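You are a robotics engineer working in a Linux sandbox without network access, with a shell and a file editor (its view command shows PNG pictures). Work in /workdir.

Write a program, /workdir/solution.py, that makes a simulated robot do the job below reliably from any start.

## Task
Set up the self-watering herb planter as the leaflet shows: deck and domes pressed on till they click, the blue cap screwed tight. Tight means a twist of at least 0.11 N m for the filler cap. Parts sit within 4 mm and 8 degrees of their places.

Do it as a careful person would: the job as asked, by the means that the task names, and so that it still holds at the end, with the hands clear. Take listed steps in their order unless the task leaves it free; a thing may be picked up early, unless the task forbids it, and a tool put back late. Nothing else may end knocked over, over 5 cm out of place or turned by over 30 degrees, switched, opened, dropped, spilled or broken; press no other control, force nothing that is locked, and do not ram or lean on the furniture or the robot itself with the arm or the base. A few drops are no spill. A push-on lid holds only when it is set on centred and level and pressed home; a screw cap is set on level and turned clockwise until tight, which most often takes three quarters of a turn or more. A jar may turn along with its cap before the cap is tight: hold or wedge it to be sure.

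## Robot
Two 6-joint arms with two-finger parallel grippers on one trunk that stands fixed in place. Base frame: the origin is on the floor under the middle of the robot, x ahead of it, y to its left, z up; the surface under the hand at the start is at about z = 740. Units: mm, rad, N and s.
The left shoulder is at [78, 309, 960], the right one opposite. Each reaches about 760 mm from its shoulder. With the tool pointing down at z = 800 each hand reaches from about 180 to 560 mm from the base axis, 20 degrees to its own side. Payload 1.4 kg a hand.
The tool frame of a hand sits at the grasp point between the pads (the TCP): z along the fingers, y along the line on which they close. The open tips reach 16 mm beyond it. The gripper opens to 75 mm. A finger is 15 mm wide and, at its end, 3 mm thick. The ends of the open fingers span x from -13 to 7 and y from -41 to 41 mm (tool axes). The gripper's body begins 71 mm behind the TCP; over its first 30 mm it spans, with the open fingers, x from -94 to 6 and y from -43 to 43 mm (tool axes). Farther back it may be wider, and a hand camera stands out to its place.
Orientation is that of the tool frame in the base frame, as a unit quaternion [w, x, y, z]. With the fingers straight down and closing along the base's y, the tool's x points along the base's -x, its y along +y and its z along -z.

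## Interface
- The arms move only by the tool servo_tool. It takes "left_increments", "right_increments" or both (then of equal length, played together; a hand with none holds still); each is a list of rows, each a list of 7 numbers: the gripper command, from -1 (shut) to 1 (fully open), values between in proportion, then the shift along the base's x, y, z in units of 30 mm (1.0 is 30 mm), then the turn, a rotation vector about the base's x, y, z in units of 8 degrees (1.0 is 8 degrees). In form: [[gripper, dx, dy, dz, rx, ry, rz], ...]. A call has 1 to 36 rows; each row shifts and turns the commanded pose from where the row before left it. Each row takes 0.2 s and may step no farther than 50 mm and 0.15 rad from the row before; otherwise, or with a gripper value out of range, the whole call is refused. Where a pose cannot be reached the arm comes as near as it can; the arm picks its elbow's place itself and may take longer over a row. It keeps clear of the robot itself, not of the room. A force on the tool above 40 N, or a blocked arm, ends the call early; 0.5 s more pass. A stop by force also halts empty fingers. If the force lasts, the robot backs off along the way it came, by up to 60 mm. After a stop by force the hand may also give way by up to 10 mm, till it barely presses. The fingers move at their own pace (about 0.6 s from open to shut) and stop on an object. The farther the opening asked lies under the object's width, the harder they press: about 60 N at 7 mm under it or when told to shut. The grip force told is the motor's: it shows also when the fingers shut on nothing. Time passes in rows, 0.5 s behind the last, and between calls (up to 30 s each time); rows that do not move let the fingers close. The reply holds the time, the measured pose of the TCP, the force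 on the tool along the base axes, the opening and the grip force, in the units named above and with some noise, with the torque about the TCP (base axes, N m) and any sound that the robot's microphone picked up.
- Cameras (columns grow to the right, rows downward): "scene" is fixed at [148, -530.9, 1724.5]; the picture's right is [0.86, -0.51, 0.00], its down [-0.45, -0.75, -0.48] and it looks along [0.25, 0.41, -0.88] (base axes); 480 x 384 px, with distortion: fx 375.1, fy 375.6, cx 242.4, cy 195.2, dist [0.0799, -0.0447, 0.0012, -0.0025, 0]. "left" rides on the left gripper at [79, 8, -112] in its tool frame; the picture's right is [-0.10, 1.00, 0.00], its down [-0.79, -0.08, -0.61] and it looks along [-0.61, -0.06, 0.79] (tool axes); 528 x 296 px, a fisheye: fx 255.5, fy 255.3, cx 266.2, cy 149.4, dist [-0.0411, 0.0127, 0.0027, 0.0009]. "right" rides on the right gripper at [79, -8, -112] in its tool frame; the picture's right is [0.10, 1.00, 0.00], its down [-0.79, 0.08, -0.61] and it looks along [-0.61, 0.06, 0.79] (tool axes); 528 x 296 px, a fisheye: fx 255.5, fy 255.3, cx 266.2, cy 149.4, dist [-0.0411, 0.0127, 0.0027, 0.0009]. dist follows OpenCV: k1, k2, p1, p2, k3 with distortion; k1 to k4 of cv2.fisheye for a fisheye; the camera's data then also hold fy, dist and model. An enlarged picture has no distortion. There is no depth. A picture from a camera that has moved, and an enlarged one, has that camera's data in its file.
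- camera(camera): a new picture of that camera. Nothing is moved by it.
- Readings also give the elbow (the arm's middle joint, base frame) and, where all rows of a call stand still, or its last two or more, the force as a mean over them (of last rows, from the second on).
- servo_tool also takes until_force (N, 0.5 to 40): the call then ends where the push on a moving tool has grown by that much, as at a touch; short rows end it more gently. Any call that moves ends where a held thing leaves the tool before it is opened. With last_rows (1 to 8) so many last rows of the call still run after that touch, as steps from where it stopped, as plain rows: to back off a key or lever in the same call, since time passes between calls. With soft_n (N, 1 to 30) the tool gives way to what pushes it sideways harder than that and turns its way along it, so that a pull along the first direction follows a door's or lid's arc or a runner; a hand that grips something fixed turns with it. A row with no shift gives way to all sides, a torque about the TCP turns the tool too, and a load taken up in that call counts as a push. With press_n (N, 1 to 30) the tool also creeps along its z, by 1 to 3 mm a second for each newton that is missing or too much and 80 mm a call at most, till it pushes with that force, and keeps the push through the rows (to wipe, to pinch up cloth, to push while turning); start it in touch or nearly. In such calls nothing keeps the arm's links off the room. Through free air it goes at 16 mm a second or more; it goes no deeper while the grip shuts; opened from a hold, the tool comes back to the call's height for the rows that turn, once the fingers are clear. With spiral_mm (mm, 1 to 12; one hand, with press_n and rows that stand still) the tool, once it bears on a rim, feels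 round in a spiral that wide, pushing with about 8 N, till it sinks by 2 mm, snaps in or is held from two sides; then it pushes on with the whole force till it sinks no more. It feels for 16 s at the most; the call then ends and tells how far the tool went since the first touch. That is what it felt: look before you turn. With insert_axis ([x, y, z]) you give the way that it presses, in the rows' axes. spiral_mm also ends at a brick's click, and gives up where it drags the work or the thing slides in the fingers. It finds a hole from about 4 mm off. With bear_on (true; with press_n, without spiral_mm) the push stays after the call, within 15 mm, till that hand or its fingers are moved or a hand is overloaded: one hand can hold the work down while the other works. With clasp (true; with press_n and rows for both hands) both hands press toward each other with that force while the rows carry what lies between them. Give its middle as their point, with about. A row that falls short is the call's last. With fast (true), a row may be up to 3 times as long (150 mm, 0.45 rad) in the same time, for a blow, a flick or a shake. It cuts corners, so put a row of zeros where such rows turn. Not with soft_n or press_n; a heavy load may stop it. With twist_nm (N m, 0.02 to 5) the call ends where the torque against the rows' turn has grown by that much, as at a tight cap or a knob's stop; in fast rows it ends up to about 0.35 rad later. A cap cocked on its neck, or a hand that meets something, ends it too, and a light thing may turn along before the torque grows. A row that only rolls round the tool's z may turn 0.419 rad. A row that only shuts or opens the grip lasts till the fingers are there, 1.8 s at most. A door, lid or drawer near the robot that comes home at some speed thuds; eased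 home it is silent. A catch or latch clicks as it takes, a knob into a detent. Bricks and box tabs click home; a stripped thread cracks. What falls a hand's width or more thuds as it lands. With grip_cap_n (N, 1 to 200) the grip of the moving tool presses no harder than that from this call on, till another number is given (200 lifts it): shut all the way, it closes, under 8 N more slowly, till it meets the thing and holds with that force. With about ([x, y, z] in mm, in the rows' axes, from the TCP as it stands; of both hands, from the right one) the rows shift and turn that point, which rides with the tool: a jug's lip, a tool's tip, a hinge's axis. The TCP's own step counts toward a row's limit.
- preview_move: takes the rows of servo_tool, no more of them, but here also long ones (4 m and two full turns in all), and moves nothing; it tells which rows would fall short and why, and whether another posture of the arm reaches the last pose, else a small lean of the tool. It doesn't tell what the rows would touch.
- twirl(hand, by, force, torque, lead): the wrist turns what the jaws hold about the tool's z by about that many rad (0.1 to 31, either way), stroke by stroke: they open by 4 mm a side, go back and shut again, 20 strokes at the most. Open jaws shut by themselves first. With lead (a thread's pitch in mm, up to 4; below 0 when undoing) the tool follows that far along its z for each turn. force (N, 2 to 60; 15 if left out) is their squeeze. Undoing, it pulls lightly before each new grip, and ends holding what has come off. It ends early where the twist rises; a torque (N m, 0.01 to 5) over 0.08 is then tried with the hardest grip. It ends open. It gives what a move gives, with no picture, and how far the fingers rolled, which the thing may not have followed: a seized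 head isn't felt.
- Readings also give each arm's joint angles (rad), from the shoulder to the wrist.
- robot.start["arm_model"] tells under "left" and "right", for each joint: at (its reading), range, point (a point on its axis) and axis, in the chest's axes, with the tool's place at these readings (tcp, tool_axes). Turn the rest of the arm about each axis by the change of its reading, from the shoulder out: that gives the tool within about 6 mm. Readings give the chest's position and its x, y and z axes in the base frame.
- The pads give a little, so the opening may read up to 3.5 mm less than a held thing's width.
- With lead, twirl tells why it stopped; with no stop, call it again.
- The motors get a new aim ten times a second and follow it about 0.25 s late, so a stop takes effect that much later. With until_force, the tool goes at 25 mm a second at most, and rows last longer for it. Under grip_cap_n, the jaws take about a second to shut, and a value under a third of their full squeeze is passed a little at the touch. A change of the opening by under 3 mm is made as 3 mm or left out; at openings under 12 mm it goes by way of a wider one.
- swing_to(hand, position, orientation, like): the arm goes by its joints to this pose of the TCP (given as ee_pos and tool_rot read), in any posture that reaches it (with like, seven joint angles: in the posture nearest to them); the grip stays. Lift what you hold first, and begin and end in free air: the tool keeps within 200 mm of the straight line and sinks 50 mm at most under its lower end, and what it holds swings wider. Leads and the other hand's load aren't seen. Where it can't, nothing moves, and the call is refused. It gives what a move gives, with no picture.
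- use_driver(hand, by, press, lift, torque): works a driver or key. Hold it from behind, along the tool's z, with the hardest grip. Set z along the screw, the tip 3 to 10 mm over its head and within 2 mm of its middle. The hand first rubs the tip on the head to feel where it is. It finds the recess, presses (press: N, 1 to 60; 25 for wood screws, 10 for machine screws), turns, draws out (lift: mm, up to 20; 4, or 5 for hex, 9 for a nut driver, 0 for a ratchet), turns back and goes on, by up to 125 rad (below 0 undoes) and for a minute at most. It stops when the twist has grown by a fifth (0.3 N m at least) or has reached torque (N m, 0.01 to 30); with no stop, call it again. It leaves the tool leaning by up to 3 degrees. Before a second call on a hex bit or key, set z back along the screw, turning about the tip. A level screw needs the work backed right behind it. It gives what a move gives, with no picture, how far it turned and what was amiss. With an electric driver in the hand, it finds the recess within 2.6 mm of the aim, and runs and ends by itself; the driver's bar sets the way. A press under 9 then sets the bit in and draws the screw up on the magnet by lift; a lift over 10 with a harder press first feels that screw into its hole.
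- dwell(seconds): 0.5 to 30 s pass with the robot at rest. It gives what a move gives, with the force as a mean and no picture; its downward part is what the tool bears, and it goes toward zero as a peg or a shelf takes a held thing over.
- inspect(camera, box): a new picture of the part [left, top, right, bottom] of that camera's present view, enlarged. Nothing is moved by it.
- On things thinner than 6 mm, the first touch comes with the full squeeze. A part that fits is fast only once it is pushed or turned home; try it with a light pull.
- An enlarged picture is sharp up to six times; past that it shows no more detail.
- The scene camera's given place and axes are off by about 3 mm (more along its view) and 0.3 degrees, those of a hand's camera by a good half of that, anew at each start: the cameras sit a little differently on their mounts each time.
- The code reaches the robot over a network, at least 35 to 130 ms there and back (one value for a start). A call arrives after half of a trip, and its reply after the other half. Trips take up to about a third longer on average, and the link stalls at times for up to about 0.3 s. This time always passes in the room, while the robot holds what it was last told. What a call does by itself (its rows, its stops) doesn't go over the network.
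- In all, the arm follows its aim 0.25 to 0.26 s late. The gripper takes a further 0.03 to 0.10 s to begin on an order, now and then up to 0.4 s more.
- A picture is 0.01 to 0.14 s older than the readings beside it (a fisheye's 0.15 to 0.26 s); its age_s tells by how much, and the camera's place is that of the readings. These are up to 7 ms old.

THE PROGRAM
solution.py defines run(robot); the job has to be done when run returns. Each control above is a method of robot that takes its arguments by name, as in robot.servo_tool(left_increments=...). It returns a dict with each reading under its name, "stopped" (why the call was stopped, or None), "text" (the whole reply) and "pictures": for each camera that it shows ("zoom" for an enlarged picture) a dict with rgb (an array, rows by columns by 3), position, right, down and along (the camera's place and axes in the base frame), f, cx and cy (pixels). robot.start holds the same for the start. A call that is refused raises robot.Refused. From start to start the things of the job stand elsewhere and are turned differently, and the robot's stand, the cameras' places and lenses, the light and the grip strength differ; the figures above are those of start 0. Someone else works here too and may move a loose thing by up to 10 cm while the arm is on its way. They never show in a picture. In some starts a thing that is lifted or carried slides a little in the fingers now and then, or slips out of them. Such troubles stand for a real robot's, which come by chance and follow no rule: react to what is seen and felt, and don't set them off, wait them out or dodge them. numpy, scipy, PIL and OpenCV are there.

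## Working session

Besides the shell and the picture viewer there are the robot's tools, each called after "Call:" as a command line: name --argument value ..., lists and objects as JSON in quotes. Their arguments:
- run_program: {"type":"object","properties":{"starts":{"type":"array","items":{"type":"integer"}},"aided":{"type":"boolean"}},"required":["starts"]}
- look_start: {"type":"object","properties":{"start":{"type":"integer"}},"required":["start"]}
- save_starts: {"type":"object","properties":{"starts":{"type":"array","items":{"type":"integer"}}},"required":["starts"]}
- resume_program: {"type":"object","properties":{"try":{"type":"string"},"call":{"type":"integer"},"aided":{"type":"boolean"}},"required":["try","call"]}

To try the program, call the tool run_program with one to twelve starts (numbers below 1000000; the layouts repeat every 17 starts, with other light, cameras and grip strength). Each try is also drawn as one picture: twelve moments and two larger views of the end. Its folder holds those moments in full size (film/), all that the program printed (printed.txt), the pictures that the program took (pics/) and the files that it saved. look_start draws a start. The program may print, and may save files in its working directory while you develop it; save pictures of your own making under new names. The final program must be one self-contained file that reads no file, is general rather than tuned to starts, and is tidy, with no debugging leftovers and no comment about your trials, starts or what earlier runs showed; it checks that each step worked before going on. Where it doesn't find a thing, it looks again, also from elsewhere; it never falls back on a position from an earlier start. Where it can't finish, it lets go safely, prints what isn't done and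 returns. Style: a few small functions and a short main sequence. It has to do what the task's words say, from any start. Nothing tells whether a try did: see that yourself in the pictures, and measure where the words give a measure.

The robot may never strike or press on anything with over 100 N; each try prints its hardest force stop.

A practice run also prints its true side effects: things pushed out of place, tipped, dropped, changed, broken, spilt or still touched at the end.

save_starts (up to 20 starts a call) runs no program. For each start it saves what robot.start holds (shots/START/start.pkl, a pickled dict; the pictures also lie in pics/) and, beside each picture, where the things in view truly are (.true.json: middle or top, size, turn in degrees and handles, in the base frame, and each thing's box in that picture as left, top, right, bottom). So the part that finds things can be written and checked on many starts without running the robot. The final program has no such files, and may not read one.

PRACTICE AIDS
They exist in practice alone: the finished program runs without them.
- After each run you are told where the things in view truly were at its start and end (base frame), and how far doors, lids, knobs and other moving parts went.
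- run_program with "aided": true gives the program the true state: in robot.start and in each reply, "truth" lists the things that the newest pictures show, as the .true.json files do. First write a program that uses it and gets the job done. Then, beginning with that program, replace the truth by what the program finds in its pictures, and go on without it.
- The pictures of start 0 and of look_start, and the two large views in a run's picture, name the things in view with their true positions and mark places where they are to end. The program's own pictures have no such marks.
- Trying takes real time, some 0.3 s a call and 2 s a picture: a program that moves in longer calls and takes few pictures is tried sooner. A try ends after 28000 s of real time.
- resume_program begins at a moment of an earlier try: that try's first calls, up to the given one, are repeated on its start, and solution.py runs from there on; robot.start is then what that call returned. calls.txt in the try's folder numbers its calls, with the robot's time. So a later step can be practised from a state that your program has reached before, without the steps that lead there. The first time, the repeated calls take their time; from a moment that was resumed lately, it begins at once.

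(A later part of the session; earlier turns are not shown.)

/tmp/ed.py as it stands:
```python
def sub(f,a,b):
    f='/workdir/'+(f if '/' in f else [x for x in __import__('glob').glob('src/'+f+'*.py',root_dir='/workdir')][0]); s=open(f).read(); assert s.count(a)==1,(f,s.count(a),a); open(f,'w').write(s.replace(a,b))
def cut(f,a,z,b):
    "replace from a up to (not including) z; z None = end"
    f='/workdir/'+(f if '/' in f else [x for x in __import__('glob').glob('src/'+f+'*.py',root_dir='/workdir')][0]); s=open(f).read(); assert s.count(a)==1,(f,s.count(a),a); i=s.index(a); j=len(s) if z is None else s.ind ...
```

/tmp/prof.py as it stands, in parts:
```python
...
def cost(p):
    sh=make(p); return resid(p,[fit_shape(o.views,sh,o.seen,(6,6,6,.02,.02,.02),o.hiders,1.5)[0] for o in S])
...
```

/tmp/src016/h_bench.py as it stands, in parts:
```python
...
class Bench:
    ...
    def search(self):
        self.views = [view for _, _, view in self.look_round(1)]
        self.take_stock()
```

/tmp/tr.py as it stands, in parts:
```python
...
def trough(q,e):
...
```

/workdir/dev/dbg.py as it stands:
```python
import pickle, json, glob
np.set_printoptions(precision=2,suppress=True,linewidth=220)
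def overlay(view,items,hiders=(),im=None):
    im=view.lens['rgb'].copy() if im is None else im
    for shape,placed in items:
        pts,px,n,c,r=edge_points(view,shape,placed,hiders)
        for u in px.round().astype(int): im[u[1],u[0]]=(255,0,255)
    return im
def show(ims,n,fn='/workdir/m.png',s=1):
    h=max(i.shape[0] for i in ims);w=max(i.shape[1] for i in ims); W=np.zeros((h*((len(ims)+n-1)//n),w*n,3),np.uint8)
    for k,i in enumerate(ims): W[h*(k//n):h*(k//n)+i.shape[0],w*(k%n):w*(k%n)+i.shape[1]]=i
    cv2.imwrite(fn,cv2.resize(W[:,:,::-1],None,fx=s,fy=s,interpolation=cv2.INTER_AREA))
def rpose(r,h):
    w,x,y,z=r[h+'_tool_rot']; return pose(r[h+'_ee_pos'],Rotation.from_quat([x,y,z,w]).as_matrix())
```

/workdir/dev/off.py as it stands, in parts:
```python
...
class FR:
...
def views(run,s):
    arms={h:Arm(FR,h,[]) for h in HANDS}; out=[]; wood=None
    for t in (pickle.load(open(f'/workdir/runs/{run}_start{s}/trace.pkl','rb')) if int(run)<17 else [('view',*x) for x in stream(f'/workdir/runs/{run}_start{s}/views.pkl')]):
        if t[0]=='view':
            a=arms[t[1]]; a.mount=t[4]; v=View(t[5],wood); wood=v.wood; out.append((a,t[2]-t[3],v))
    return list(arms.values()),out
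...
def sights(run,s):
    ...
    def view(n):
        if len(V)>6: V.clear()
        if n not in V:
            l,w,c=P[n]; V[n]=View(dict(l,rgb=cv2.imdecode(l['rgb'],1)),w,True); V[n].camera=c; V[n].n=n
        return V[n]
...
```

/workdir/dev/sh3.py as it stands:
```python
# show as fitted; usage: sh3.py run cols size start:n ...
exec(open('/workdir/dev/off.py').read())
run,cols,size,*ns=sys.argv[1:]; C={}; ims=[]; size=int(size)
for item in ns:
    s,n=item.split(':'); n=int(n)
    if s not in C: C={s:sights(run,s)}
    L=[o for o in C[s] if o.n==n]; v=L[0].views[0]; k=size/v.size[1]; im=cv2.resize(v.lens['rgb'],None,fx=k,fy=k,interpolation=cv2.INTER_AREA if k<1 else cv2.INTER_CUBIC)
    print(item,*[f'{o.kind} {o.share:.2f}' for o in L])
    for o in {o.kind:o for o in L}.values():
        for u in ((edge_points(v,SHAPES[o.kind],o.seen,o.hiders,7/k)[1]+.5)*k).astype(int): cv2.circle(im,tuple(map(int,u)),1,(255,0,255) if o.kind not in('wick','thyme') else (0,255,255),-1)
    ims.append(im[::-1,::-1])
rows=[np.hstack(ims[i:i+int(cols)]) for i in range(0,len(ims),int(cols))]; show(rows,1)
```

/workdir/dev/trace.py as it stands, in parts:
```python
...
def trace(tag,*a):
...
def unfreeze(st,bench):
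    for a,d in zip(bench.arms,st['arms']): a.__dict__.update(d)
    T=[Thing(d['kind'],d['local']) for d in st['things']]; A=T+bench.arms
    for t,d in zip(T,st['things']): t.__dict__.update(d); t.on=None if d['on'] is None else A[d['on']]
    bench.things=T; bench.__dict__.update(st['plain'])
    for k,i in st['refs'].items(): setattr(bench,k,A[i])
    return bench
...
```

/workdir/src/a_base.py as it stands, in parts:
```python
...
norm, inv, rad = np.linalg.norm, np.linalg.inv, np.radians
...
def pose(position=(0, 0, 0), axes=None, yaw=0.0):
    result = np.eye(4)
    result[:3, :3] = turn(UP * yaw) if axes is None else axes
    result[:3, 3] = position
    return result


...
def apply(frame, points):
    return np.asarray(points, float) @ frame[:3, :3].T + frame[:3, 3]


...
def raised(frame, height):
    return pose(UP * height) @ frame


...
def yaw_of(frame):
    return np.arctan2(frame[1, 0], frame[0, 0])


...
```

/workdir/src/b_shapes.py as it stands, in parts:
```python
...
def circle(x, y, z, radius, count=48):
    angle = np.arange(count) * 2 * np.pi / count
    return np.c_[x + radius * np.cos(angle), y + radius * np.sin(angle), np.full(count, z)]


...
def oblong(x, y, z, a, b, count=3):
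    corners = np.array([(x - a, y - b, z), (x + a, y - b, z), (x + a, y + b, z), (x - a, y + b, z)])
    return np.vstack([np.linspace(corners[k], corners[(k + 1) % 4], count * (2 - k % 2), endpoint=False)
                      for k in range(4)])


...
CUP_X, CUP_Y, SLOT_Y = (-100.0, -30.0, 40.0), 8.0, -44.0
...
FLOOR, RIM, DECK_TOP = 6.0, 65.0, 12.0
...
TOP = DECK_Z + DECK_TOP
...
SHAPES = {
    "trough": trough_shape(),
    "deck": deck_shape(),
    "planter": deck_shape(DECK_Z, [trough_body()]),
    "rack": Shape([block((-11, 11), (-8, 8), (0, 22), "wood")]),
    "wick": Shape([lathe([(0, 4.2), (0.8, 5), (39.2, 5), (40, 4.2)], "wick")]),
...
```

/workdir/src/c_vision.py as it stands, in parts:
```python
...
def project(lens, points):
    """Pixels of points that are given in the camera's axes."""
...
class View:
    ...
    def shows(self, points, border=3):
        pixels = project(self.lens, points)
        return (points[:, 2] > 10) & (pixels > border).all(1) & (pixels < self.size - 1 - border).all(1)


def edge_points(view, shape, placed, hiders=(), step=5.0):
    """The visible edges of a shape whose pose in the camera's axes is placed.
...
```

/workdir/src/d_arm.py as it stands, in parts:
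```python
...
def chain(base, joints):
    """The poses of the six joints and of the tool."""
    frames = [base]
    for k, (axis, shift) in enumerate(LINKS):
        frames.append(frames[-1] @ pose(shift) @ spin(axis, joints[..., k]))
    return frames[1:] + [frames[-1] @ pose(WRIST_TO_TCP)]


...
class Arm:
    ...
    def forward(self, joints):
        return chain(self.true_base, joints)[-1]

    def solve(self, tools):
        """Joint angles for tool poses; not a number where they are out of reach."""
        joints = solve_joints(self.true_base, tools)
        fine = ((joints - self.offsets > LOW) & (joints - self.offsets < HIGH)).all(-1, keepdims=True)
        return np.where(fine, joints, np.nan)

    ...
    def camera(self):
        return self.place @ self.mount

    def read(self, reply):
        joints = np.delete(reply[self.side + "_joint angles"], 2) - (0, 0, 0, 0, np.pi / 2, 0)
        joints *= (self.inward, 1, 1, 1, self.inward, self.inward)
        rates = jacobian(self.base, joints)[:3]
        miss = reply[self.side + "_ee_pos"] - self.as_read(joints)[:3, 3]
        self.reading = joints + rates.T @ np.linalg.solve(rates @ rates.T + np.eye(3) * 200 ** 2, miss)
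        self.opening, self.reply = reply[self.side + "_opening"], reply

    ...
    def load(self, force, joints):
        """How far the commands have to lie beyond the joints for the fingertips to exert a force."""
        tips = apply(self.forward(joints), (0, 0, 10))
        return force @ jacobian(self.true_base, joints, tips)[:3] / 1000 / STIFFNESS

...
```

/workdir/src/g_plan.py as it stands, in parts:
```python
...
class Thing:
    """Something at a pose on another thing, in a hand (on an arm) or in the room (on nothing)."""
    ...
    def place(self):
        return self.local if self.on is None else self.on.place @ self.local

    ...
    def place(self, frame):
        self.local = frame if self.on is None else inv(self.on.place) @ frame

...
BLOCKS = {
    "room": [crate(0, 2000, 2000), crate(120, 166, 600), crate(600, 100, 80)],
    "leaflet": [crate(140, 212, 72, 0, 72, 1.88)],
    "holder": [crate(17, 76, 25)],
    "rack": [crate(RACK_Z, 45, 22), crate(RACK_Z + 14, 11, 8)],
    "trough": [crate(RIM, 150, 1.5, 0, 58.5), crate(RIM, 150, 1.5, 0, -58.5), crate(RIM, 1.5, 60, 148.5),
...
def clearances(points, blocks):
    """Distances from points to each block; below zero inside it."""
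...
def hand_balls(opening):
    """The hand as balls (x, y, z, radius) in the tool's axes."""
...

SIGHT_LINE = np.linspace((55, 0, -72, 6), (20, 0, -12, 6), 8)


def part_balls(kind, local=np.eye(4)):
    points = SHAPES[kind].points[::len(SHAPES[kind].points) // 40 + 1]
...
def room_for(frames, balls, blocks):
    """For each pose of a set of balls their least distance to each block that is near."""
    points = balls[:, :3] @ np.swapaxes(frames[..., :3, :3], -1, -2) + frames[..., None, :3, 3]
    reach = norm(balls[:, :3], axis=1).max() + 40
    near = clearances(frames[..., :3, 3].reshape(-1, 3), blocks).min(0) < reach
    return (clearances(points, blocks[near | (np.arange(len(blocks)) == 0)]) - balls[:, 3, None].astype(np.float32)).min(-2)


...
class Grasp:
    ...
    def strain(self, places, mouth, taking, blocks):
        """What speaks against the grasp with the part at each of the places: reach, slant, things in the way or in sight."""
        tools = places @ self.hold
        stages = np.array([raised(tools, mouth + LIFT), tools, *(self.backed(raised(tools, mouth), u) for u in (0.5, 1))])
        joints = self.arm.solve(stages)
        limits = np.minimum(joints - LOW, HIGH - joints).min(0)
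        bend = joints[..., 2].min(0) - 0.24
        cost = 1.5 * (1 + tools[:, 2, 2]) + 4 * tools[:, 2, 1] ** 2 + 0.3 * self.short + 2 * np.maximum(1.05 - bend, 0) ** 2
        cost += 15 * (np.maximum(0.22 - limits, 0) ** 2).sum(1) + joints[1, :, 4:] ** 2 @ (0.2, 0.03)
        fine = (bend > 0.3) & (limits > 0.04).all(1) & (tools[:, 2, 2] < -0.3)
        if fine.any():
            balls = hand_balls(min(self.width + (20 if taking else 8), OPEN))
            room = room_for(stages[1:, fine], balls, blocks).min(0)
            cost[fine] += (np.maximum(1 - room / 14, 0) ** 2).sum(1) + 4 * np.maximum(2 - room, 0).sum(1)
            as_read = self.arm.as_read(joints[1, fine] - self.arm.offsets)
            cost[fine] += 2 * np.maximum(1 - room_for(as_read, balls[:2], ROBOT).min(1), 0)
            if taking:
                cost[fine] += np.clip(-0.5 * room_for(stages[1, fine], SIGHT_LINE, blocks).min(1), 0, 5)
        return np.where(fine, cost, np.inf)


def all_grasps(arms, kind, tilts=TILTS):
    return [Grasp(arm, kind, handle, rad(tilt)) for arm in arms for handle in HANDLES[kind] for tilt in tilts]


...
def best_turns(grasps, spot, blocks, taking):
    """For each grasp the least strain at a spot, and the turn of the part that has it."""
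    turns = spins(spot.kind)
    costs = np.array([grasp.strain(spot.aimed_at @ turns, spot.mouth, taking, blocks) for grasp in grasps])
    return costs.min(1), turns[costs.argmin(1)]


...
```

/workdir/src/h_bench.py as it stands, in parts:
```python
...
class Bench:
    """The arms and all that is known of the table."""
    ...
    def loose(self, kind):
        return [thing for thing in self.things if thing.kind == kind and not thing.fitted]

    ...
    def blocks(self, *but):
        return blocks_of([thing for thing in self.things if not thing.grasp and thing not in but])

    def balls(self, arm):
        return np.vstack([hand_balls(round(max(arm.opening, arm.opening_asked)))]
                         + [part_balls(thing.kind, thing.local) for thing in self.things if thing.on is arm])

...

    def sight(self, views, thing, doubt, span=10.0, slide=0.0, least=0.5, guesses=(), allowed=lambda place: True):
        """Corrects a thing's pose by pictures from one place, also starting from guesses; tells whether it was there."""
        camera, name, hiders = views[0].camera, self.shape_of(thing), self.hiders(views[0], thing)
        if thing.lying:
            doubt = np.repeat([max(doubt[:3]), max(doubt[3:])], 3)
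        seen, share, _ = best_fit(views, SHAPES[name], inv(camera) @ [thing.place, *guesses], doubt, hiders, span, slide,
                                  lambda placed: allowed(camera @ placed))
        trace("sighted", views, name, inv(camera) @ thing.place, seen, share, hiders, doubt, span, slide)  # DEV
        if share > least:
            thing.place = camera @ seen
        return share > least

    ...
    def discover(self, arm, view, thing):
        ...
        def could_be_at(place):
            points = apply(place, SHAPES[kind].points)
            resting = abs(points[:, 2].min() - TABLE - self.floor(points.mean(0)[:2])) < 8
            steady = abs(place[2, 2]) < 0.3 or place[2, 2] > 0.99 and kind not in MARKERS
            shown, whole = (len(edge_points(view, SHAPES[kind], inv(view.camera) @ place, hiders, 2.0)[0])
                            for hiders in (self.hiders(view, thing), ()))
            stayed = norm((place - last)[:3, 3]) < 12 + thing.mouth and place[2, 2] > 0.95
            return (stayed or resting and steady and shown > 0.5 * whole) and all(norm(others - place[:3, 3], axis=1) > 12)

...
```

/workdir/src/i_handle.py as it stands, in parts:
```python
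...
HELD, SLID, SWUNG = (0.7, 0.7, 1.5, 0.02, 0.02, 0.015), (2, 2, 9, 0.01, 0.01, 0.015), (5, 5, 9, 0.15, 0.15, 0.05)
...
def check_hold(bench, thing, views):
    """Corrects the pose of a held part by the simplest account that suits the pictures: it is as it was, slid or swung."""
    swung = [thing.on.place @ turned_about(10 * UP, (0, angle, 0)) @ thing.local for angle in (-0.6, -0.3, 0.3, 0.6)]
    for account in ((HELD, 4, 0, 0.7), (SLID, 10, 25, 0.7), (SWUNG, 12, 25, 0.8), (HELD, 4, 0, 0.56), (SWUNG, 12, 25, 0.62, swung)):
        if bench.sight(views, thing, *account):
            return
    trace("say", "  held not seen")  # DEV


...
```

```bash
cd /workdir && cat > /tmp/t3.py <<'E'
exec(open('/workdir/dev/off.py').read())
st=pickle.load(open('/workdir/runs/021_start95/snap_deck.pkl','rb')); b=unfreeze(st,Bench(FR))
th=min(b.loose('pellet'),key=lambda t:norm(t.place[:2,3]-(620,-12))); print(th.place[:3,3],b.trough.place[:3,3],np.degrees(yaw_of(b.trough.place)))
things=[t for t in b.things if t is not th]; names=[t.kind for t in things for _ in (BLOCKS[t.kind])]
bl=b.blocks(th); G=all_grasps(b.arms,'pellet'); c,T=best_turns(G,th,bl,True)
for i in np.argsort(c)[:8]:
    g=G[i]; tool=th.place@T[i]@g.hold; balls=hand_balls(52); P=apply(tool,balls[:,:3]); C=clearances(P,bl)-balls[:,3:]
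    k=np.unravel_index(C.argmin(),C.shape); S=(clearances(apply(tool,SIGHT_LINE[:,:3]),bl)-6).min()
    print(g.arm.side,round(np.degrees(g.tilt)),g.short,'head',round(np.degrees(yaw_of(th.place@T[i]))),'cost %.1f'%c[i],'room %.1f'%C.min(),names[k[1]],balls[k[0]],'sight %.1f'%S,tool[:3,3],'cam',apply(tool,(86,0,-121)))
a=b.arms[1]
for q in ([545,1327,457,599,181,276],[545,1344,497,614,174,272],[551,1351,476,627,188,274]):
    tool=a.forward(np.array(q)/1000+a.offsets); balls=hand_balls(52); P=apply(tool,balls[:,:3]); C=clearances(P,bl)-balls[:,3:]
    o=np.argsort(C.min(0))[:4]; print(tool[:3,3],tool[:3,2],[(names[j],round(float(C[:,j].min()),1),balls[C[:,j].argmin()].round()) for j in o])
    fr=chain(a.true_base,np.array(q)/1000+a.offsets); print('   joints',[f[:3,3].round() for f in fr])
for t in b.things: print(t.kind,t.place[:3,3])
E
OMP_NUM_THREADS=1 python /tmp/t3.py
```

```text
[620. -12. 740.] [520.69  37.53 739.63] -92.2647249871328
right 35 False head 10 cost 4.0 room 2.7 trough [  6.5   48.6  -30.8    2.03] sight -3.4 [612.87 -13.26 787.69] cam [475.15 -37.54 837.48]
right 41 True head 10 cost 4.3 room 3.3 trough [  6.5   43.19 -23.     1.76] sight -4.6 [611.73 -13.46 794.18] cam [469.63 -38.51 829.07]
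left 41 True head -10 cost 4.4 room 5.9 trough [  6.5  -43.19 -23.     1.76] sight -5.2 [611.73 -10.54 794.18] cam [469.63  14.51 829.07]
right 41 False head 0 cost 11.6 room 0.4 trough [  86.      9.   -121.     17.86] sight -5.5 [611.6  -12.   787.18] cam [467.31 -12.   822.07]
left 41 False head 0 cost 12.2 room 0.4 trough [  86.      9.   -121.     17.86] sight -5.5 [611.6  -12.   787.18] cam [467.31 -12.   822.07]
left 47 True head -60 cost 15.0 room -0.3 trough [  6.5  -37.83 -15.2    1.48] sight -7.3 [615.23  -3.73 793.48] cam [541.65 123.7  813.11]
right 47 True head 60 cost 15.5 room -0.5 trough [  6.5   37.83 -15.2    1.48] sight -6.7 [615.23 -20.27 793.48] cam [ 541.65 -147.7   813.11]
right 57 False head 80 cost 16.7 room -1.5 trough [  6.5   37.83 -15.2    1.48] sight 21.5 [618.02 -23.23 784.96] cam [ 592.26 -169.3   778.73]
[633.87  -2.42 811.94] [ 0.63  0.13 -0.77] [('float', 19.7, array([  86.,   -9., -121.,   18.])), ('trough', 32.7, array([  6.,  43., -23.,   2.])), ('trough', 35.8, array([  86.,    9., -121.,   18.])), ('pellet', 41.0, array([ 6., 29., 16.,  1.]))]
   joints [array([  60., -300.,  961.]), array([  77., -290.,  961.]), array([ 302., -164., 1022.]), array([ 522.,  -41., 1025.]), array([562., -19., 967.]), array([562., -19., 967.]), array([634.,  -2., 812.])]
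[620.51  -9.02 785.21] [ 0.58  0.11 -0.81] [('trough', 6.6, array([  6.,  54., -39.,   2.])), ('float', 7.8, array([  86.,   -9., -121.,   18.])), ('trough', 16.0, array([  86.,    9., -121.,   18.])), ('room', 27.3, array([  6., -29.,  16.,   1.]))]
   joints [array([  60., -300.,  961.]), array([  77., -290.,  961.]), array([ 302., -164., 1018.]), array([ 522.,  -41., 1006.]), array([559., -21., 946.]), array([559., -21., 946.]), array([621.,  -9., 785.])]
[620.39  -7.3  787.24] [ 0.58  0.1  -0.81] [('trough', 7.1, array([  6.,  49., -31.,   2.])), ('float', 10.7, array([  86.,   -9., -121.,   18.])), ('trough', 16.7, array([  86.,    9., -121.,   18.])), ('room', 29.6, array([ 6., 29., 16.,  1.]))]
   joints [array([  60., -300.,  961.]), array([  77., -290.,  961.]), array([ 302., -162., 1016.]), array([ 521.,  -38., 1008.]), array([558., -18., 947.]), array([558., -18., 947.]), array([620.,  -7., 787.])]
room [ -5.21 -12.9  740.  ]
trough [520.69  37.53 739.63]
deck [366.64  62.42 741.17]
leaflet [696. -20. 740.]
holder [ 356. -228.  740.]
thyme [ 512. -172.  748.]
dome [636. 280. 740.]
dome [568. 372. 740.]
mint [ 508. -248.  748.]
basil [ 508. -316.  748.]
cup [492. 276. 740.]
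cap [ 428. -312.  740.]
cup [372. 296. 740.]
dome [408. 472. 740.]
float [488.37 -71.22 746.66]
wick [532.64 137.19 744.7 ]
pellet [364. 380. 740.]
wick [527.11  -2.7  746.01]
wick [529.88  67.25 745.36]
cup [568. 472. 740.]
pellet [620. -12. 740.]
pellet [628.  84. 740.]
rack [ 512. -172.  740.]
rack [ 508. -248.  740.]
rack [ 508. -316.  740.]
```

```bash
cd /workdir && cat >> /tmp/t3.py <<'E'
S={o.n:o for o in sights('021','95')}; ims=[]
for n in (43,45,46,47,48,50,55,56):
    o=S[n]; v=o.views[0]; k=330/v.size[1]; im=cv2.resize(v.lens['rgb'],None,fx=k,fy=k)
    P=apply(inv(v.camera)@b.trough.place,np.vstack([oblong(0,0,RIM,149,59,200),oblong(0,0,FLOOR,147,57,200)])); P=P[v.shows(P)]
    for u in (project(v.lens,P)*k).astype(int): cv2.circle(im,tuple(map(int,u)),1,(255,0,255),-1)
    P=apply(o.seen,SHAPES['pellet'].points)
    for u in (project(v.lens,P)*k).astype(int): cv2.circle(im,tuple(map(int,u)),1,(0,255,255),-1)
    ims.append(im[::-1,::-1]); print(n,v.camera[:3,3],v.lens['f'],v.lens.get('age_s'),v.lens['position'],v.lens['along'])
show([np.hstack(ims[:4]),np.hstack(ims[4:])],1)
E
OMP_NUM_THREADS=1 python /tmp/t3.py | tail -8
```

```text
43 [461.46 -48.23 885.95] 255.5 0.172 [465.5 -27.1 889.7] [ 0.93  0.29 -0.22]
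45 [501.8  -31.66 845.89] 917.1 0.158 [503.7 -12.8 850.4] [ 0.95  0.28 -0.15]
46 [491.43 -38.16 828.72] 1040.4 0.177 [495.5 -17.9 832.5] [ 0.94  0.28 -0.21]
47 [492.08 -37.5  830.21] 1036.1 0.165 [495.5 -15.2 834.9] [ 0.94  0.28 -0.2 ]
48 [476.85 -14.58 860.15] 255.5 0.163 [479.5   7.5 866.1] [ 0.98  0.12 -0.13]
50 [477.87 -16.03 821.66] 1100.2 0.172 [480.8   6.3 827.1] [ 0.98  0.11 -0.14]
55 [480.72 -14.5  818.46] 1102.6 0.159 [484.8   6.2 824.3] [ 0.98  0.11 -0.13]
56 [483.45 -12.42 828.21] 1070.0 0.171 [487.3   8.3 834.2] [ 0.99  0.11 -0.11]
```

View /workdir/m.png

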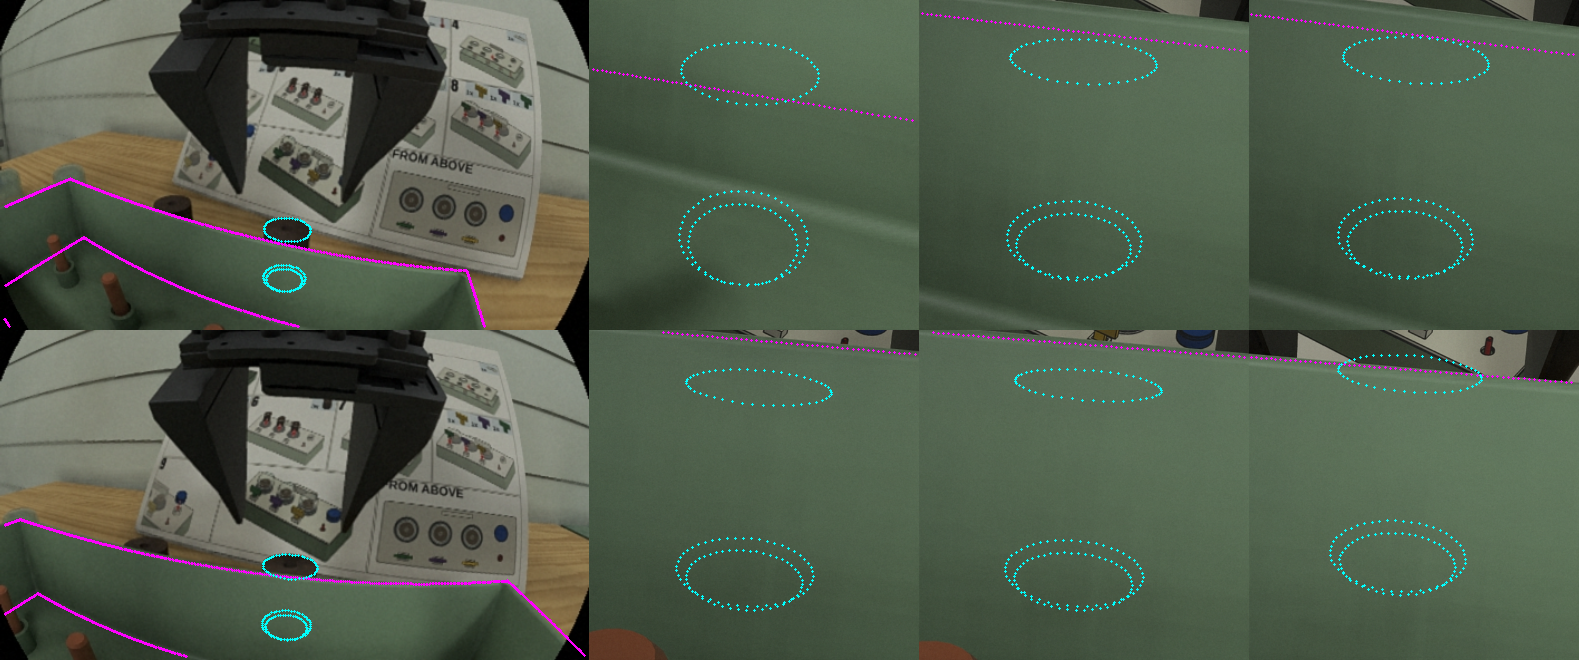

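```bash
cd /workdir && cat > /tmp/t4.py <<'E'
exec(open('/workdir/dev/off.py').read())
import glob
R=[]
for d in sorted(glob.glob('/workdir/runs/021_start*')):
    T=pickle.load(open(d+'/trace.pkl','rb')); last=None
    for e in T:
        if e[0]=='sent': last=e
        if e[0]=='follow' and e[4] and len(e[2])>2:
            base=pose((60,300 if e[1]=='left' else -300,960)); q=e[2][-1]; err=(chain(base,e[5])[-1]-chain(base,q)[-1])[:3,3]
            R.append((q[2]-0.24,last[3][2]-0.24,norm(err),err[2],int(d.split('start')[1])))
R=np.array(R)
for a,b in zip((0,.3,.35,.4,.45,.5,.6,.7,.8,1,1.3),(.3,.35,.4,.45,.5,.6,.7,.8,1,1.3,3)):
    m=(R[:,0]>=a)&(R[:,0]<b)
    if m.any(): print(a,b,m.sum(),'err med/90/max',np.percentile(R[m,2],(50,90,100)),'z mean',R[m,3].mean().round(1))
print(R[(R[:,0]<.45)])
E
OMP_NUM_THREADS=1 python /tmp/t4.py | head -70
```

```text
0 0.3 7 err med/90/max [ 4.27 17.07 30.92] z mean 1.5
0.3 0.35 1 err med/90/max [1.2 1.2 1.2] z mean -0.2
0.35 0.4 2 err med/90/max [12.93 20.12 21.92] z mean 8.6
0.4 0.45 5 err med/90/max [3.57 4.85 5.08] z mean -0.7
0.45 0.5 13 err med/90/max [ 4.89 11.53 14.13] z mean -3.1
0.5 0.6 42 err med/90/max [1.99 5.6  9.11] z mean -0.3
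0.6 0.7 103 err med/90/max [1.81 3.87 6.41] z mean -0.6
0.7 0.8 183 err med/90/max [1.62 3.43 8.78] z mean -0.4
0.8 1 574 err med/90/max [ 1.63  3.8  11.58] z mean -0.5
1 1.3 469 err med/90/max [1.73 3.7  8.89] z mean -0.3
1.3 3 719 err med/90/max [ 1.76  3.51 13.03] z mean 0.5
[[ 0.38  0.41  3.94 -3.38 84.  ]
 [ 0.4   0.36 21.92 20.64 84.  ]
 [ 0.42  0.4   4.5   4.05 84.  ]
 [ 0.41  0.41  3.57 -1.57 85.  ]
 [ 0.41  0.4   3.38 -2.27 89.  ]
 [ 0.42  0.39  3.21  0.86 89.  ]
 [ 0.22  0.22  1.41  1.04 89.  ]
 [ 0.28  0.29  5.99 -5.95 89.  ]
 [ 0.3   0.32  7.84 -6.86 89.  ]
 [ 0.32  0.32  1.2  -0.18 89.  ]
 [ 0.3   0.31  2.2  -2.06 89.  ]
 [ 0.22  0.22 30.92 25.   95.  ]
 [ 0.22  0.26  3.45 -1.33 95.  ]
 [ 0.22  0.24  4.27  0.63 95.  ]
 [ 0.44  0.46  5.08 -4.6  95.  ]]
```

```bash
cd /workdir && sed -n '/##### markers/,/##### cap/p' runs/021_start89/log.txt | cut -c1-150 | grep -v "planter 0.[89]" | head -110; cat > /tmp/t5.py <<'E'
exec(open('/workdir/dev/off.py').read())
for run,s in (('021',87),('021',88),('021',89),('017',53)):
  st=pickle.load(open(f'/workdir/runs/{run}_start{s}/snap_markers.pkl','rb')); b=unfreeze(st,Bench(FR)); print(s,b.trough.place[:3,3])
  for x in CUP_X:
    th=Thing('mint',pose((x,SLOT_Y,TOP)),b.trough,14.)
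    things=b.things; names=[t.kind for t in things for _ in (BLOCKS[t.kind])]
    bl=b.blocks(); G=all_grasps(b.arms,'mint'); c,T=best_turns(G,th,bl,False)
    for i in np.argsort(c)[:3]:
        g=G[i]; tool=th.place@T[i]@g.hold; balls=hand_balls(44); P=apply(tool,balls[:,:3]); C=clearances(P,bl)-balls[:,3:]
        k=np.unravel_index(C.argmin(),C.shape); q=g.arm.solve(np.array([tool,raised(tool,32)]))
        print('  ',x,g.arm.side,round(np.degrees(g.tilt)),'cost %.1f'%c[i],'room %.1f'%C.min(),names[k[1]],balls[k[0]],'bend',q[:,2]-.24,q[0,3:])
E
OMP_NUM_THREADS=1 python /tmp/t5.py
```

```text
##### markers call 565 t 959 cpu 54
== mint [ 504. -252.  748.] right 47 36 to [571.5  68.9 811.4] 3.67
      ~152 mint 0.84 [-8.2  4.4  1.   0.1 -0.2 -0.9]
      ~153 mint 0.95 [ 0.1 -3.3  2.2  0.1  0.2  1.4]
spot mint [ 1.4  8.2  3.2  0.1 -0.2  0.5]
      ~154 mint 0.94 [ 0.7 -1.9 -0.9 -0.  -0.2  0.4]
  at 0 [ 2.8 -1.1 -1.4]
  grip 35.2 52.0 [ 0.8 -0.2 -0.7]
      ~155 mint 0.89 [-0.6  0.4  1.   1.2  1.   0.6]
  held [-0.4  0.9 -0.9 -1.4 -1.7  0.7]
      ~157 mint 0.83 [-0.   0.4 -0.3 -0.9 -0.2  0. ]
  over [ 1.4  0.7 22.4] 0.71
  in [ 0.2  2.7 13.4] 0.99
  rub [ 0.2  2.7 13.4] 0.99
      ~159 mint 0.88 [ 0.   0.2 -0.1 -0.3 -0.   0. ]
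  seen [ 3.9  4.7 21.1] 1.23
      ~161 mint 1.00 [-0.   0.   0.  -0.1  0.   0. ]
  over [-1.8  2.1 15.4] 0.32
  in [ 2.1  3.1 14.3] 0.56
  rub [-9.3  2.4  2.5] 1.12
  down [-10.7   3.7   1.2] 1.09
      ~163 mint 0.56 [-0.   0.   0.  -0.  -0.1  0. ]
      ~163 mint 0.58 [-0.   0.   0.  -0.  -0.1  0. ]
      ~163 mint 0.57 [-2.8  0.2 -0.  -5.6 -0.2  0.1]
      ~163 mint 0.56 [-0.   0.   0.  -0.  -0.1  0. ]
      ~163 mint 0.59 [ 0.  18.9  7.  34.3  0.2  0.9]
  held not seen
  seen [-9.4  3.   0.2] 1.12
      ~165 mint 1.00 [-0.   0.   0.  -0.  -0.1  0. ]
      ~166 planter 0.78 [-0.5  0.1 -2.9  0.   0.  -0.1]
  over [-4.  -0.8 15.9] 1.01
  in [ 2.4 -0.6 14.5] 2.28
  rub [ 2.6  2.1 15.1] 0.8
      ~167 mint 0.81 [ 0.3  0.  -0.  -0.  -0.2  0.1]
  seen [ 2.2  2.1 14.2] 0.79
      ~169 mint 0.85 [-0.1  0.1 -0.   0.1 -0.1 -0. ]
  over [-0.3  1.3 19.1] 0.29
  in [ 3.9  4.2 13.1] 1.08
  rub [-0.   0.9 12.1] 0.6
      ~171 mint 1.00 [ 0.  0.  0. -0. -0.  0.]
  seen [ 0.4  0.2 12.1] 0.59
      ~173 mint 0.90 [ 0.   0.  -0.   0.1 -0.1  0.1]
  over [-0.   0.3 18.4] 0.07
  in [ 0.5  6.  12.9] 0.95
  rub [ 0.5  6.  12.9] 0.95
      ~175 mint 1.00 [ 0.   0.   0.  -0.1  0.  -0. ]
  seen [ 1.7  4.6 13.1] 1.02
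== mint [570.4  71.5 846.7] right 47 36 to [563.2   0.9 810.9] 14.1
      ~177 mint 0.92 [ 0.5 -0.2  0.5  1.3 -0.6 -0.1]
  held [-0.2 -0.5 -0.5  0.5 -1.3 -0.4]
      ~179 mint 0.91 [-0.1  0.3 -0.2 -0.5 -0.  -0. ]
  over [ 1.2 -1.6 20.5] 0.77
  in [-0.   0.8  7.9] 1.36
  down [-1.1  1.1 -1.4] 1.3
      ~181 mint 1.00 [-0.  0.  0. -0. -0.  0.]
  seen [-1.  -0.4  0.5] 1.07
      ~184 mint 0.99 [-0.3 -0.5  0.5 -0.  -0.2 -0.4]
  left [-0.5  0.3  0.5] 0.2
== mint [565.2  -1.4 811.1] left 41 36 to [571.7  68.3 811.4] 7.34
      ~185 mint 1.00 [ 0.2 -1.3  0.1  0.   0.5 -0.4]
      ~186 mint 0.97 [-0.5  0.3  0.8  0.4 -0.   0.6]
spot mint [-1.   0.4  1.   0.4 -0.5  0.2]
      ~187 mint 0.67 [ 1.4 -0.2 -0.8  0.1  0.8 -2.6]
  at 0 [-0.4 -1.7  0.7]
  grip 35.0 51.5 [-0.3  0.8  0.8]
      ~188 mint 0.81 [ 0.5  1.1  0.3  0.4 -1.6 -0.5]
  held [-1.7 -0.1  1.5  1.3 -1.   0.1]
      ~190 mint 0.83 [-0.   1.  -0.5 -1.6 -0.7  0.7]
  over [-0.5  1.7 16.1] 2.39
  in [-0.1 -2.2 10.8] 2.65
  rub [ 0.4 -0.5  4.3] 0.53
  down [ 0.4 -0.2 -2. ] 0.41
      ~192 mint 1.00 [-0.  -0.  -0.1  0.   0.2 -0. ]
  seen [ 2.2 -0.3 -0.9] 0.22
      ~195 mint 0.97 [ 0.5 -0.9  1.1 -0.2 -0.2  0.9]
  left [-0.9 -0.5  1.1] 0.25
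== thyme [ 508. -172.  748.] right 35 36 to [565.8  -0.8 812.2] 3.08
      ~196 thyme 1.00 [2.9 1.8 1.4 0.2 0.1 0.4]
      ~197 thyme 0.99 [-0.4 -0.1  1.1  1.3 -0.1 -0. ]
spot thyme [ 1.6 -2.6  2.6 -0.1 -1.4  0.4]
      ~198 thyme 0.98 [-0.1 -1.5 -1.  -0.7 -0.1  0.2]
  at 0 [ 3.3 -0.1  1.7]
  grip 35.2 52.1 [ 1.  -0.7  2.8]
      ~199 thyme 0.94 [-1.2 -0.5  0.4 -0.5  1.6  0.3]
  held [ 1.3  1.3  2.1 -1.6  0.7  0.8]
      ~201 thyme 0.98 [-0.  -0.3  0.2  0.2 -0.  -0.1]
  over [-0.8 -1.1 16.5] 0.65
  in [ 0.1 -1.2  4.2] 1.11
  down [ 0.2  0.1 -0.5] 0.9
      ~203 thyme 1.00 [ 0.  -0.  -0.   0.  -0.1  0. ]
  seen [-0.3  0.3  0.2] 0.78
      ~206 thyme 0.97 [-0.4 -0.3  0.8  0.7  0.5  0.5]
  left [-0.3  0.4  0.8] 0.91
== basil [ 504. -316.  748.] right 35 36 to [558.8 -70.  810.2] 1.62
      ~207 basil 1.00 [-1.5  2.8  2.   0.4 -0.2  0.2]
      ~208 basil 1.00 [-0.5 -0.7  1.5  1.   0.2  0.4]
spot basil [ 2.1  1.9  3.5 -0.  -1.5  0.7]
      ~209 basil 0.98 [ 1.  -1.2 -0.7 -0.7 -0.2 -0.2]
  at 0 [ 4.  -2.2  1.2]
  grip 35.0 51.9 [-0.   0.8  1.8]
      ~210 basil 0.97 [ 0.  -0.1  0.7 -0.2 -0.2  1.1]
  held [-0.2  0.4  1.2 -0.9  0.4 -0.7]
      ~212 basil 0.99 [-0.1 -0.2  0.2  0.1  0.1  0.5]
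      ~213 planter 1.00 [ 0.1  2.8 -0.2 -0.2 -0.1  0.1]
  over [ 2.1  0.5 20.5] 0.08
  in [-0.4  0.   6. ] 1.34
  down [-1.   0.1 -1.4] 1.44
      ~214 basil 1.00 [-0. -0. -0.  0.  0. -0.]
  seen [-0.6  1.   0.7] 1.25
      ~217 basil 0.95 [-0.9  1.   1.   1.1  0.1  0.8]
87 [545.33 128.64 741.15]
   -100.0 left 41 cost 0.6 room 8.8 dome [  6.5  -22.   -23.     1.36] bend [0.94 0.87] [ 0.42 -0.32 -0.39]
   -100.0 left 35 cost 0.7 room 12.0 dome [  6.5  -22.   -15.2    1.16] bend [0.72 0.61] [ 0.65 -0.27 -0.41]
   -100.0 left 47 cost 1.0 room 5.7 dome [  6.5  -22.   -23.     1.36] bend [1.12 1.06] [ 0.21 -0.37 -0.37]
   -30.0 left 35 cost 0.4 room 11.9 dome [  6.5  -22.   -15.2    1.16] bend [1.   0.92] [ 0.49 -0.21 -0.3 ]
   -30.0 left 41 cost 0.6 room 8.7 dome [  6.5  -22.   -23.     1.36] bend [1.18 1.12] [ 0.28 -0.24 -0.29]
   -30.0 left 28 cost 0.6 room 14.5 dome [  6.5  -22.   -15.2    1.16] bend [0.72 0.61] [ 0.75 -0.16 -0.31]
   40.0 left 28 cost 0.3 room 14.2 dome [  6.5   22.   -15.2    1.16] bend [0.92 0.83] [ 0.65 -0.1  -0.19]
   40.0 left 35 cost 0.3 room 11.6 dome [  6.5   22.   -15.2    1.16] bend [1.16 1.08] [ 0.4  -0.13 -0.19]
   40.0 left 41 cost 0.5 room 8.8 dome [  6.5   22.   -23.     1.36] bend [1.33 1.27] [ 0.19 -0.15 -0.18]
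88 [523.17  19.63 741.48]
   -100.0 right 35 cost 0.3 room 12.1 dome [  6.5  -22.   -15.2    1.16] bend [1.09 1.02] [0.49 0.29 0.47]
   -100.0 right 28 cost 0.4 room 14.7 dome [  6.5  -22.   -15.2    1.16] bend [0.86 0.77] [0.72 0.22 0.48]
   -100.0 right 41 cost 0.6 room 8.9 dome [  6.5  -22.   -23.     1.36] bend [1.25 1.19] [0.3  0.35 0.45]
   -30.0 right 41 cost 0.7 room 8.4 dome [  6.5  -22.   -23.     1.36] bend [0.93 0.86] [0.48 0.41 0.56]
   -30.0 right 35 cost 0.7 room 11.6 dome [  6.5  -22.   -23.     1.36] bend [0.72 0.62] [0.69 0.35 0.57]
   -30.0 left 41 cost 0.7 room 8.4 dome [  6.5  -22.   -23.     1.36] bend [0.88 0.8 ] [ 0.47 -0.34 -0.45]
   40.0 left 35 cost 0.4 room 11.2 dome [  6.5  -22.   -15.2    1.16] bend [0.97 0.89] [ 0.51 -0.22 -0.36]
   40.0 left 41 cost 0.6 room 8.3 dome [  6.5  -22.   -23.     1.36] bend [1.16 1.09] [ 0.31 -0.27 -0.35]
   40.0 left 28 cost 0.6 room 13.8 dome [  6.5  -22.   -15.2    1.16] bend [0.7  0.58] [ 0.77 -0.17 -0.37]
89 [524.85  32.62 741.11]
   -100.0 right 35 cost 0.4 room 11.7 dome [  6.5   22.   -23.     1.36] bend [1.03 0.96] [0.53 0.31 0.5 ]
   -100.0 right 28 cost 0.5 room 14.4 dome [  6.5   22.   -15.2    1.16] bend [0.8 0.7] [0.76 0.24 0.51]
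   -100.0 right 41 cost 0.6 room 8.6 dome [  6.5   22.   -23.     1.36] bend [1.2  1.13] [0.34 0.38 0.49]
   -30.0 left 41 cost 0.6 room 8.4 dome [  6.5   22.   -23.     1.36] bend [0.95 0.88] [ 0.42 -0.33 -0.41]
   -30.0 left 35 cost 0.7 room 11.6 dome [  6.5   22.   -23.     1.36] bend [0.73 0.63] [ 0.64 -0.28 -0.43]
   -30.0 right 41 cost 0.8 room 8.4 dome [  6.5   22.   -23.     1.36] bend [0.84 0.76] [0.55 0.44 0.59]
   40.0 left 35 cost 0.3 room 11.7 dome [  6.5   22.   -15.2    1.16] bend [1.02 0.94] [ 0.48 -0.21 -0.32]
   40.0 left 28 cost 0.5 room 14.3 dome [  6.5   22.   -15.2    1.16] bend [0.75 0.65] [ 0.74 -0.17 -0.33]
   40.0 left 41 cost 0.6 room 8.8 dome [  6.5   22.   -23.     1.36] bend [1.2  1.14] [ 0.27 -0.25 -0.31]
53 [546.29 131.06 741.48]
   -100.0 left 41 cost 0.6 room 8.7 dome [  6.5  -22.   -23.     1.36] bend [0.95 0.88] [ 0.41 -0.32 -0.39]
   -100.0 left 35 cost 0.7 room 11.8 dome [  6.5  -22.   -15.2    1.16] bend [0.73 0.63] [ 0.63 -0.27 -0.41]
   -100.0 left 47 cost 1.0 room 5.6 dome [  6.5  -22.   -23.     1.36] bend [1.13 1.07] [ 0.19 -0.37 -0.37]
   -30.0 left 35 cost 0.4 room 11.6 dome [  6.5  -22.   -15.2    1.16] bend [1.01 0.93] [ 0.48 -0.21 -0.3 ]
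   -30.0 left 28 cost 0.5 room 14.3 dome [  6.5  -22.   -15.2    1.16] bend [0.74 0.63] [ 0.74 -0.16 -0.31]
   -30.0 left 41 cost 0.6 room 8.5 dome [  6.5  -22.   -23.     1.36] bend [1.19 1.13] [ 0.27 -0.25 -0.29]
   40.0 left 28 cost 0.3 room 15.1 dome [  6.5   22.   -15.2    1.16] bend [0.93 0.84] [ 0.64 -0.1  -0.19]
   40.0 left 35 cost 0.3 room 12.4 dome [  6.5   22.   -23.     1.36] bend [1.17 1.1 ] [ 0.39 -0.13 -0.19]
   40.0 left 41 cost 0.5 room 9.2 dome [  6.5   22.   -23.     1.36] bend [1.34 1.28] [ 0.18 -0.16 -0.18]
```

```bash
cd /workdir && python - <<'E'
exec(open('/tmp/ed.py').read())
sub('g',"""SIGHT_LINE = np.linspace((55, 0, -72, 6), (20, 0, -12, 6), 8)


""","")
sub('g',"""        cost = 1.5 * (1 + tools[:, 2, 2]) + 4 * tools[:, 2, 1] ** 2 + 0.3 * self.short + 2 * np.maximum(1.05 - bend, 0) ** 2
""","""        cost = 1.5 * (1 + tools[:, 2, 2]) + 4 * tools[:, 2, 1] ** 2 + 0.3 * self.short
        cost += 2 * np.maximum(1.05 - bend, 0) ** 2 + 50 * np.maximum(0.6 - bend, 0) ** 2
""")
sub('g',"""            if taking:
                cost[fine] += np.clip(-0.5 * room_for(stages[1, fine], SIGHT_LINE, blocks).min(1), 0, 5)
""","""            if taking and not mouth:
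                sights = np.linspace((stages[[1, 3]] @ self.arm.mount)[:, fine, :3, 3], tools[fine, :3, 3], 16)
                cost[fine] += (0.25, 1) @ np.clip(5 - clearances(sights, blocks).min((0, 3)), 0, 12)
""")
sub('h',"""    def sight(self, views,""","""    def shown(self, view, thing, place):
        \"\"\"The share of a part's outline at a place that other things leave to be seen.\"\"\"
        free, whole = (len(edge_points(view, SHAPES[thing.kind], inv(view.camera) @ place, hiders, 2.0)[0])
                       for hiders in (self.hiders(view, thing), view.hiders * bool(thing.grasp)))
        return free / max(whole, 1)

    def sight(self, views,""")
sub('h',"""            shown, whole = (len(edge_points(view, SHAPES[kind], inv(view.camera) @ place, hiders, 2.0)[0])
                            for hiders in (self.hiders(view, thing), ()))
""","")
sub('h',"""            return (stayed or resting and steady and shown > 0.5 * whole) and all(norm(others - place[:3, 3], axis=1) > 12)""",
"""            return (all(norm(others - place[:3, 3], axis=1) > 12)
                    and (stayed or resting and steady and self.shown(view, thing, place) > 0.5))""")
sub('i',"""    swung = [thing.on.place""","""    if bench.shown(views[0], thing, thing.place) < 0.45:
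        return
    swung = [thing.on.place""")
E
cat > /tmp/t6.py <<'E'
exec(open('/workdir/dev/off.py').read())
import glob
R=[]
for d in sorted(glob.glob('/workdir/runs/021_start*')):
    s=d.split('start')[1]; seen=set()
    for o in sights('021',s):
        if tuple(o.doubt)==HELD and o.n not in seen:
            seen.add(o.n); v=o.views[0]; H=o.hiders
            a,b=(len(edge_points(v,SHAPES[o.kind],o.guess,h,2.0)[0]) for h in (H,H[:11]))
            R.append((o.kind,a/max(b,1),o.share,s,o.n))
for k in sorted({r[0] for r in R}):
    print(k,np.percentile([r[1] for r in R if r[0]==k],(0,5,25,50)),[(round(r[1],2),round(float(r[2]),2),r[3],r[4]) for r in R if r[0]==k and r[1]<.6][:24])
E
OMP_NUM_THREADS=1 python /tmp/t6.py; python dev/lg.py 021 84 | grep basil | cut -c1-300
```

```text
basil [0.29 0.6  0.63 1.  ] [(0.3, 0.98, '88', 196), (0.29, 1.0, '89', 214)]
cap [0.86 1.   1.   1.  ] []
cup [0.7 1.  1.  1. ] []
deck [0.99 1.   1.   1.  ] []
dome [0.52 0.62 1.   1.  ] [(0.6, 0.92, '88', 162), (0.54, 0.89, '94', 150), (0.53, 0.89, '95', 158), (0.52, 0.81, '95', 173)]
float [0.97 1.   1.   1.  ] []
mint [0.   0.16 0.61 0.67] [(0.04, 0.45, '87', 163), (0.55, 0.95, '88', 172), (0.0, 0.0, '88', 174), (0.25, 1.0, '89', 161), (0.25, 0.56, '89', 163), (0.24, 1.0, '89', 165), (0.46, 0.81, '89', 167), (0.25, 1.0, '89', 171), (0.59, 0.9, '89', 173), (0.26, 1.0, '89', 175), (0.09, 1.0, '89', 181), (0.24, 1.0, '89', 192)]
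pellet [0.93 1.   1.   1.  ] []
thyme [0.28 0.56 0.63 1.  ] [(0.59, 0.99, '83', 198), (0.28, 0.98, '88', 185), (0.28, 1.0, '89', 203)]
wick [0.15 0.32 1.   1.  ] [(0.15, 0.0, '87', 5), (0.28, 0.54, '87', 29), (0.53, 0.77, '89', 14), (0.32, 0.61, '89', 23), (0.28, 0.68, '89', 25), (0.34, 0.93, '89', 27), (0.26, 0.54, '90', 24)]
basil@544,-404,748 R41 w36 >519,70,812 c2.08 a(4,2,2) g35.0 h#158(-1,0,4,2,1,0) O(1,0,18,2) I(3,2,11,2) R(0,2,11,1) S(0,5,12,1) O(0,-1,19,1) I(-1,2,12,1) R(-6,0,3,1) D(-7,0,-2,1) S(-5,2,-1,1) L#168(-9,1,1,0)
basil@509,73,811 L28 w36 >517,72,810 c1.41 a(0,-2,0) g35.0 h#173(0,2,0,-1,1,0) O(0,0,19,1) I(-1,0,11,1) R(-1,0,2,0) D(-2,0,0,0) S(0,0,1,0) L#179(1,0,1,1)
```

```bash
cd /workdir && cat > /tmp/t7.py <<'E'
import glob,re,numpy as np
np.set_printoptions(precision=1,suppress=True,linewidth=200)
for d in sorted(glob.glob('/workdir/runs/021_start*')+glob.glob('/workdir/runs/018_start*')):
    L=[l.strip() for l in open(d+'/log.txt') if not l.strip().startswith(('~','>','way'))]; kind=None
    v=lambda l:np.array(re.search(r'\[(.*?)\]',l).group(1).split(),float)
    for i,l in enumerate(L):
        if l.startswith('=='): kind=l.split()[1]
        if l.startswith('seen'):
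            p=L[i-1] if not L[i-1].startswith('held not') else L[i-2]; a,b=v(p),v(l)
            if b[2]<5.5 and (np.hypot(*a[:2])>3.5 or np.hypot(*b[:2])>3.2): print(d[-11:],kind,p.split()[0],a,b,'mean %.1f'%np.hypot(*(a+b)[:2]/2),'|',L[i+1][:40])
E
python /tmp/t7.py;  OMP_NUM_THREADS=1 python dev/sh3.py 021 4 330 95:194 95:196 95:197 95:200 84:163 84:165 84:166 84:168
```

```text
018_start63 mint down [ 4.5  0.9 -3.2] [ 6.1  1.1 -1.8] mean 5.4 | over [ 1.1 -0.3 17.2] 0.37
018_start63 mint down [-5.  -2.4 -3.4] [-5.3 -0.  -1.9] mean 5.3 | over [ 2.5 -3.9 17.9] 0.24
018_start63 mint down [-8.5  4.9 -2.2] [-7.5  4.5 -1.4] mean 9.3 | over [-1.2  0.9 19.2] 0.78
018_start64 mint down [ 0.   0.5 -0.5] [4.3 1.2 4.4] mean 2.3 | left [0.6 1.  1.4] 0.65
018_start68 dome down [ 3.9 -1.3  1.5] [-0.2 -0.3  3.3] mean 2.0 | left [0.1 0.3 1.1] 0.15
018_start68 mint down [-2.1 -0.8 -3.7] [-3.7  2.1 -1.9] mean 3.0 | left [-9.6  1.6  1.4] 0.53
018_start68 mint down [ 0.3 -0.8  2.4] [ 6.5 -1.3  1.4] mean 3.6 | over [ 2.2 -2.9 23.9] 8.35
018_start68 mint down [-4.9 -1.1 -4.3] [-4.3 -0.7 -2.5] mean 4.7 | left [-10.    0.9   1.6] 1.02
018_start68 mint down [-5.8 -1.5 -3.4] [-3.8 -2.5 -2. ] mean 5.2 | left [-7.8 -0.8  0.9] 2.17
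018_start71 deck in [-4.1  1.4  2.4] [-5.1  1.1  2.8] mean 4.8 | over [-4.3  0.3  8.9] 0.64
018_start71 deck in [-5.3  0.   2.3] [-5.4  0.5  3. ] mean 5.4 | over [-4.6  1.5  8.9] 0.45
018_start71 deck rub [-3.7  1.   2.1] [-4.9 -0.1  2.8] mean 4.3 | over [-4.7  1.1  7.9] 0.75
018_start71 deck in [-5.3 -0.1  2.8] [-4.8  2.8  3.7] mean 5.2 | over [ 4.2 -1.1 13.8] 0.39
018_start71 mint down [-5.3  1.9 -3.9] [-3.3  0.8 -1.6] mean 4.5 | left [-9.2  0.5  0.3] 0.35
021_start84 basil down [-7.2  0.4 -2.4] [-5.2  1.8 -1. ] mean 6.3 | left [-8.7  1.1  0.9] 0.19
021_start87 mint down [-2.5  0.3 -1.1] [8.6 0.5 2. ] mean 3.1 | REACH
021_start88 deck rub [-4.4  1.7  2.1] [-6.2 -0.6  2.3] mean 5.3 | over [ 3.2  1.8 11.4] 0.5
021_start88 deck rub [4.  1.7 2.7] [ 1.3 -0.   3.4] mean 2.8 | left [ 0.2 -0.   0.1] 0.06
021_start88 cap in [ 2.5  0.3 -1. ] [ 4.6  2.3 -0.6] mean 3.8 | over [ 3.1  1.4 -0.1] 1.04
021_start88 cap in [ 2.7  2.1 -1.3] [ 3.7  1.8 -0.3] mean 3.7 | left [ 2.8  0.7 -0.1] 0.48
021_start89 mint down [-10.7   3.7   1.2] [-9.4  3.   0.2] mean 10.6 | over [-4.  -0.8 15.9] 1.01
021_start89 cap rub [ 1.6 -0.  -0.1] [3.1 0.8 0.3] mean 2.4 | left [2.6 0.2 0. ] 0.33
021_start93 dome down [ 4.  -0.6  1.9] [3.  0.4 3.7] mean 3.5 | left [ 0.  -0.5  1.3] 0.11
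021_start95 basil down [ 0.6  1.3 -2.7] [ 3.4  1.5 -0.2] mean 2.4 | left [-0.1  1.2  1.4] 0.24
021_start95 thyme down [-1.3  1.1 -2.2] [ 5.8  1.3 -1.7] mean 2.6 | over [-1.2  1.  20.1] 0.47
021_start95 thyme down [ 2.4  2.3 -2.9] [ 5.1  0.8 -1.3] mean 4.1 | left [-0.3  0.4  1.5] 0.2
95:194 thyme 0.77
95:196 thyme 0.68 thyme 0.75
95:197 planter 0.93
95:200 thyme 0.72
84:163 basil 0.99
84:165 basil 0.99
84:166 planter 0.85
84:168 basil 0.97
```

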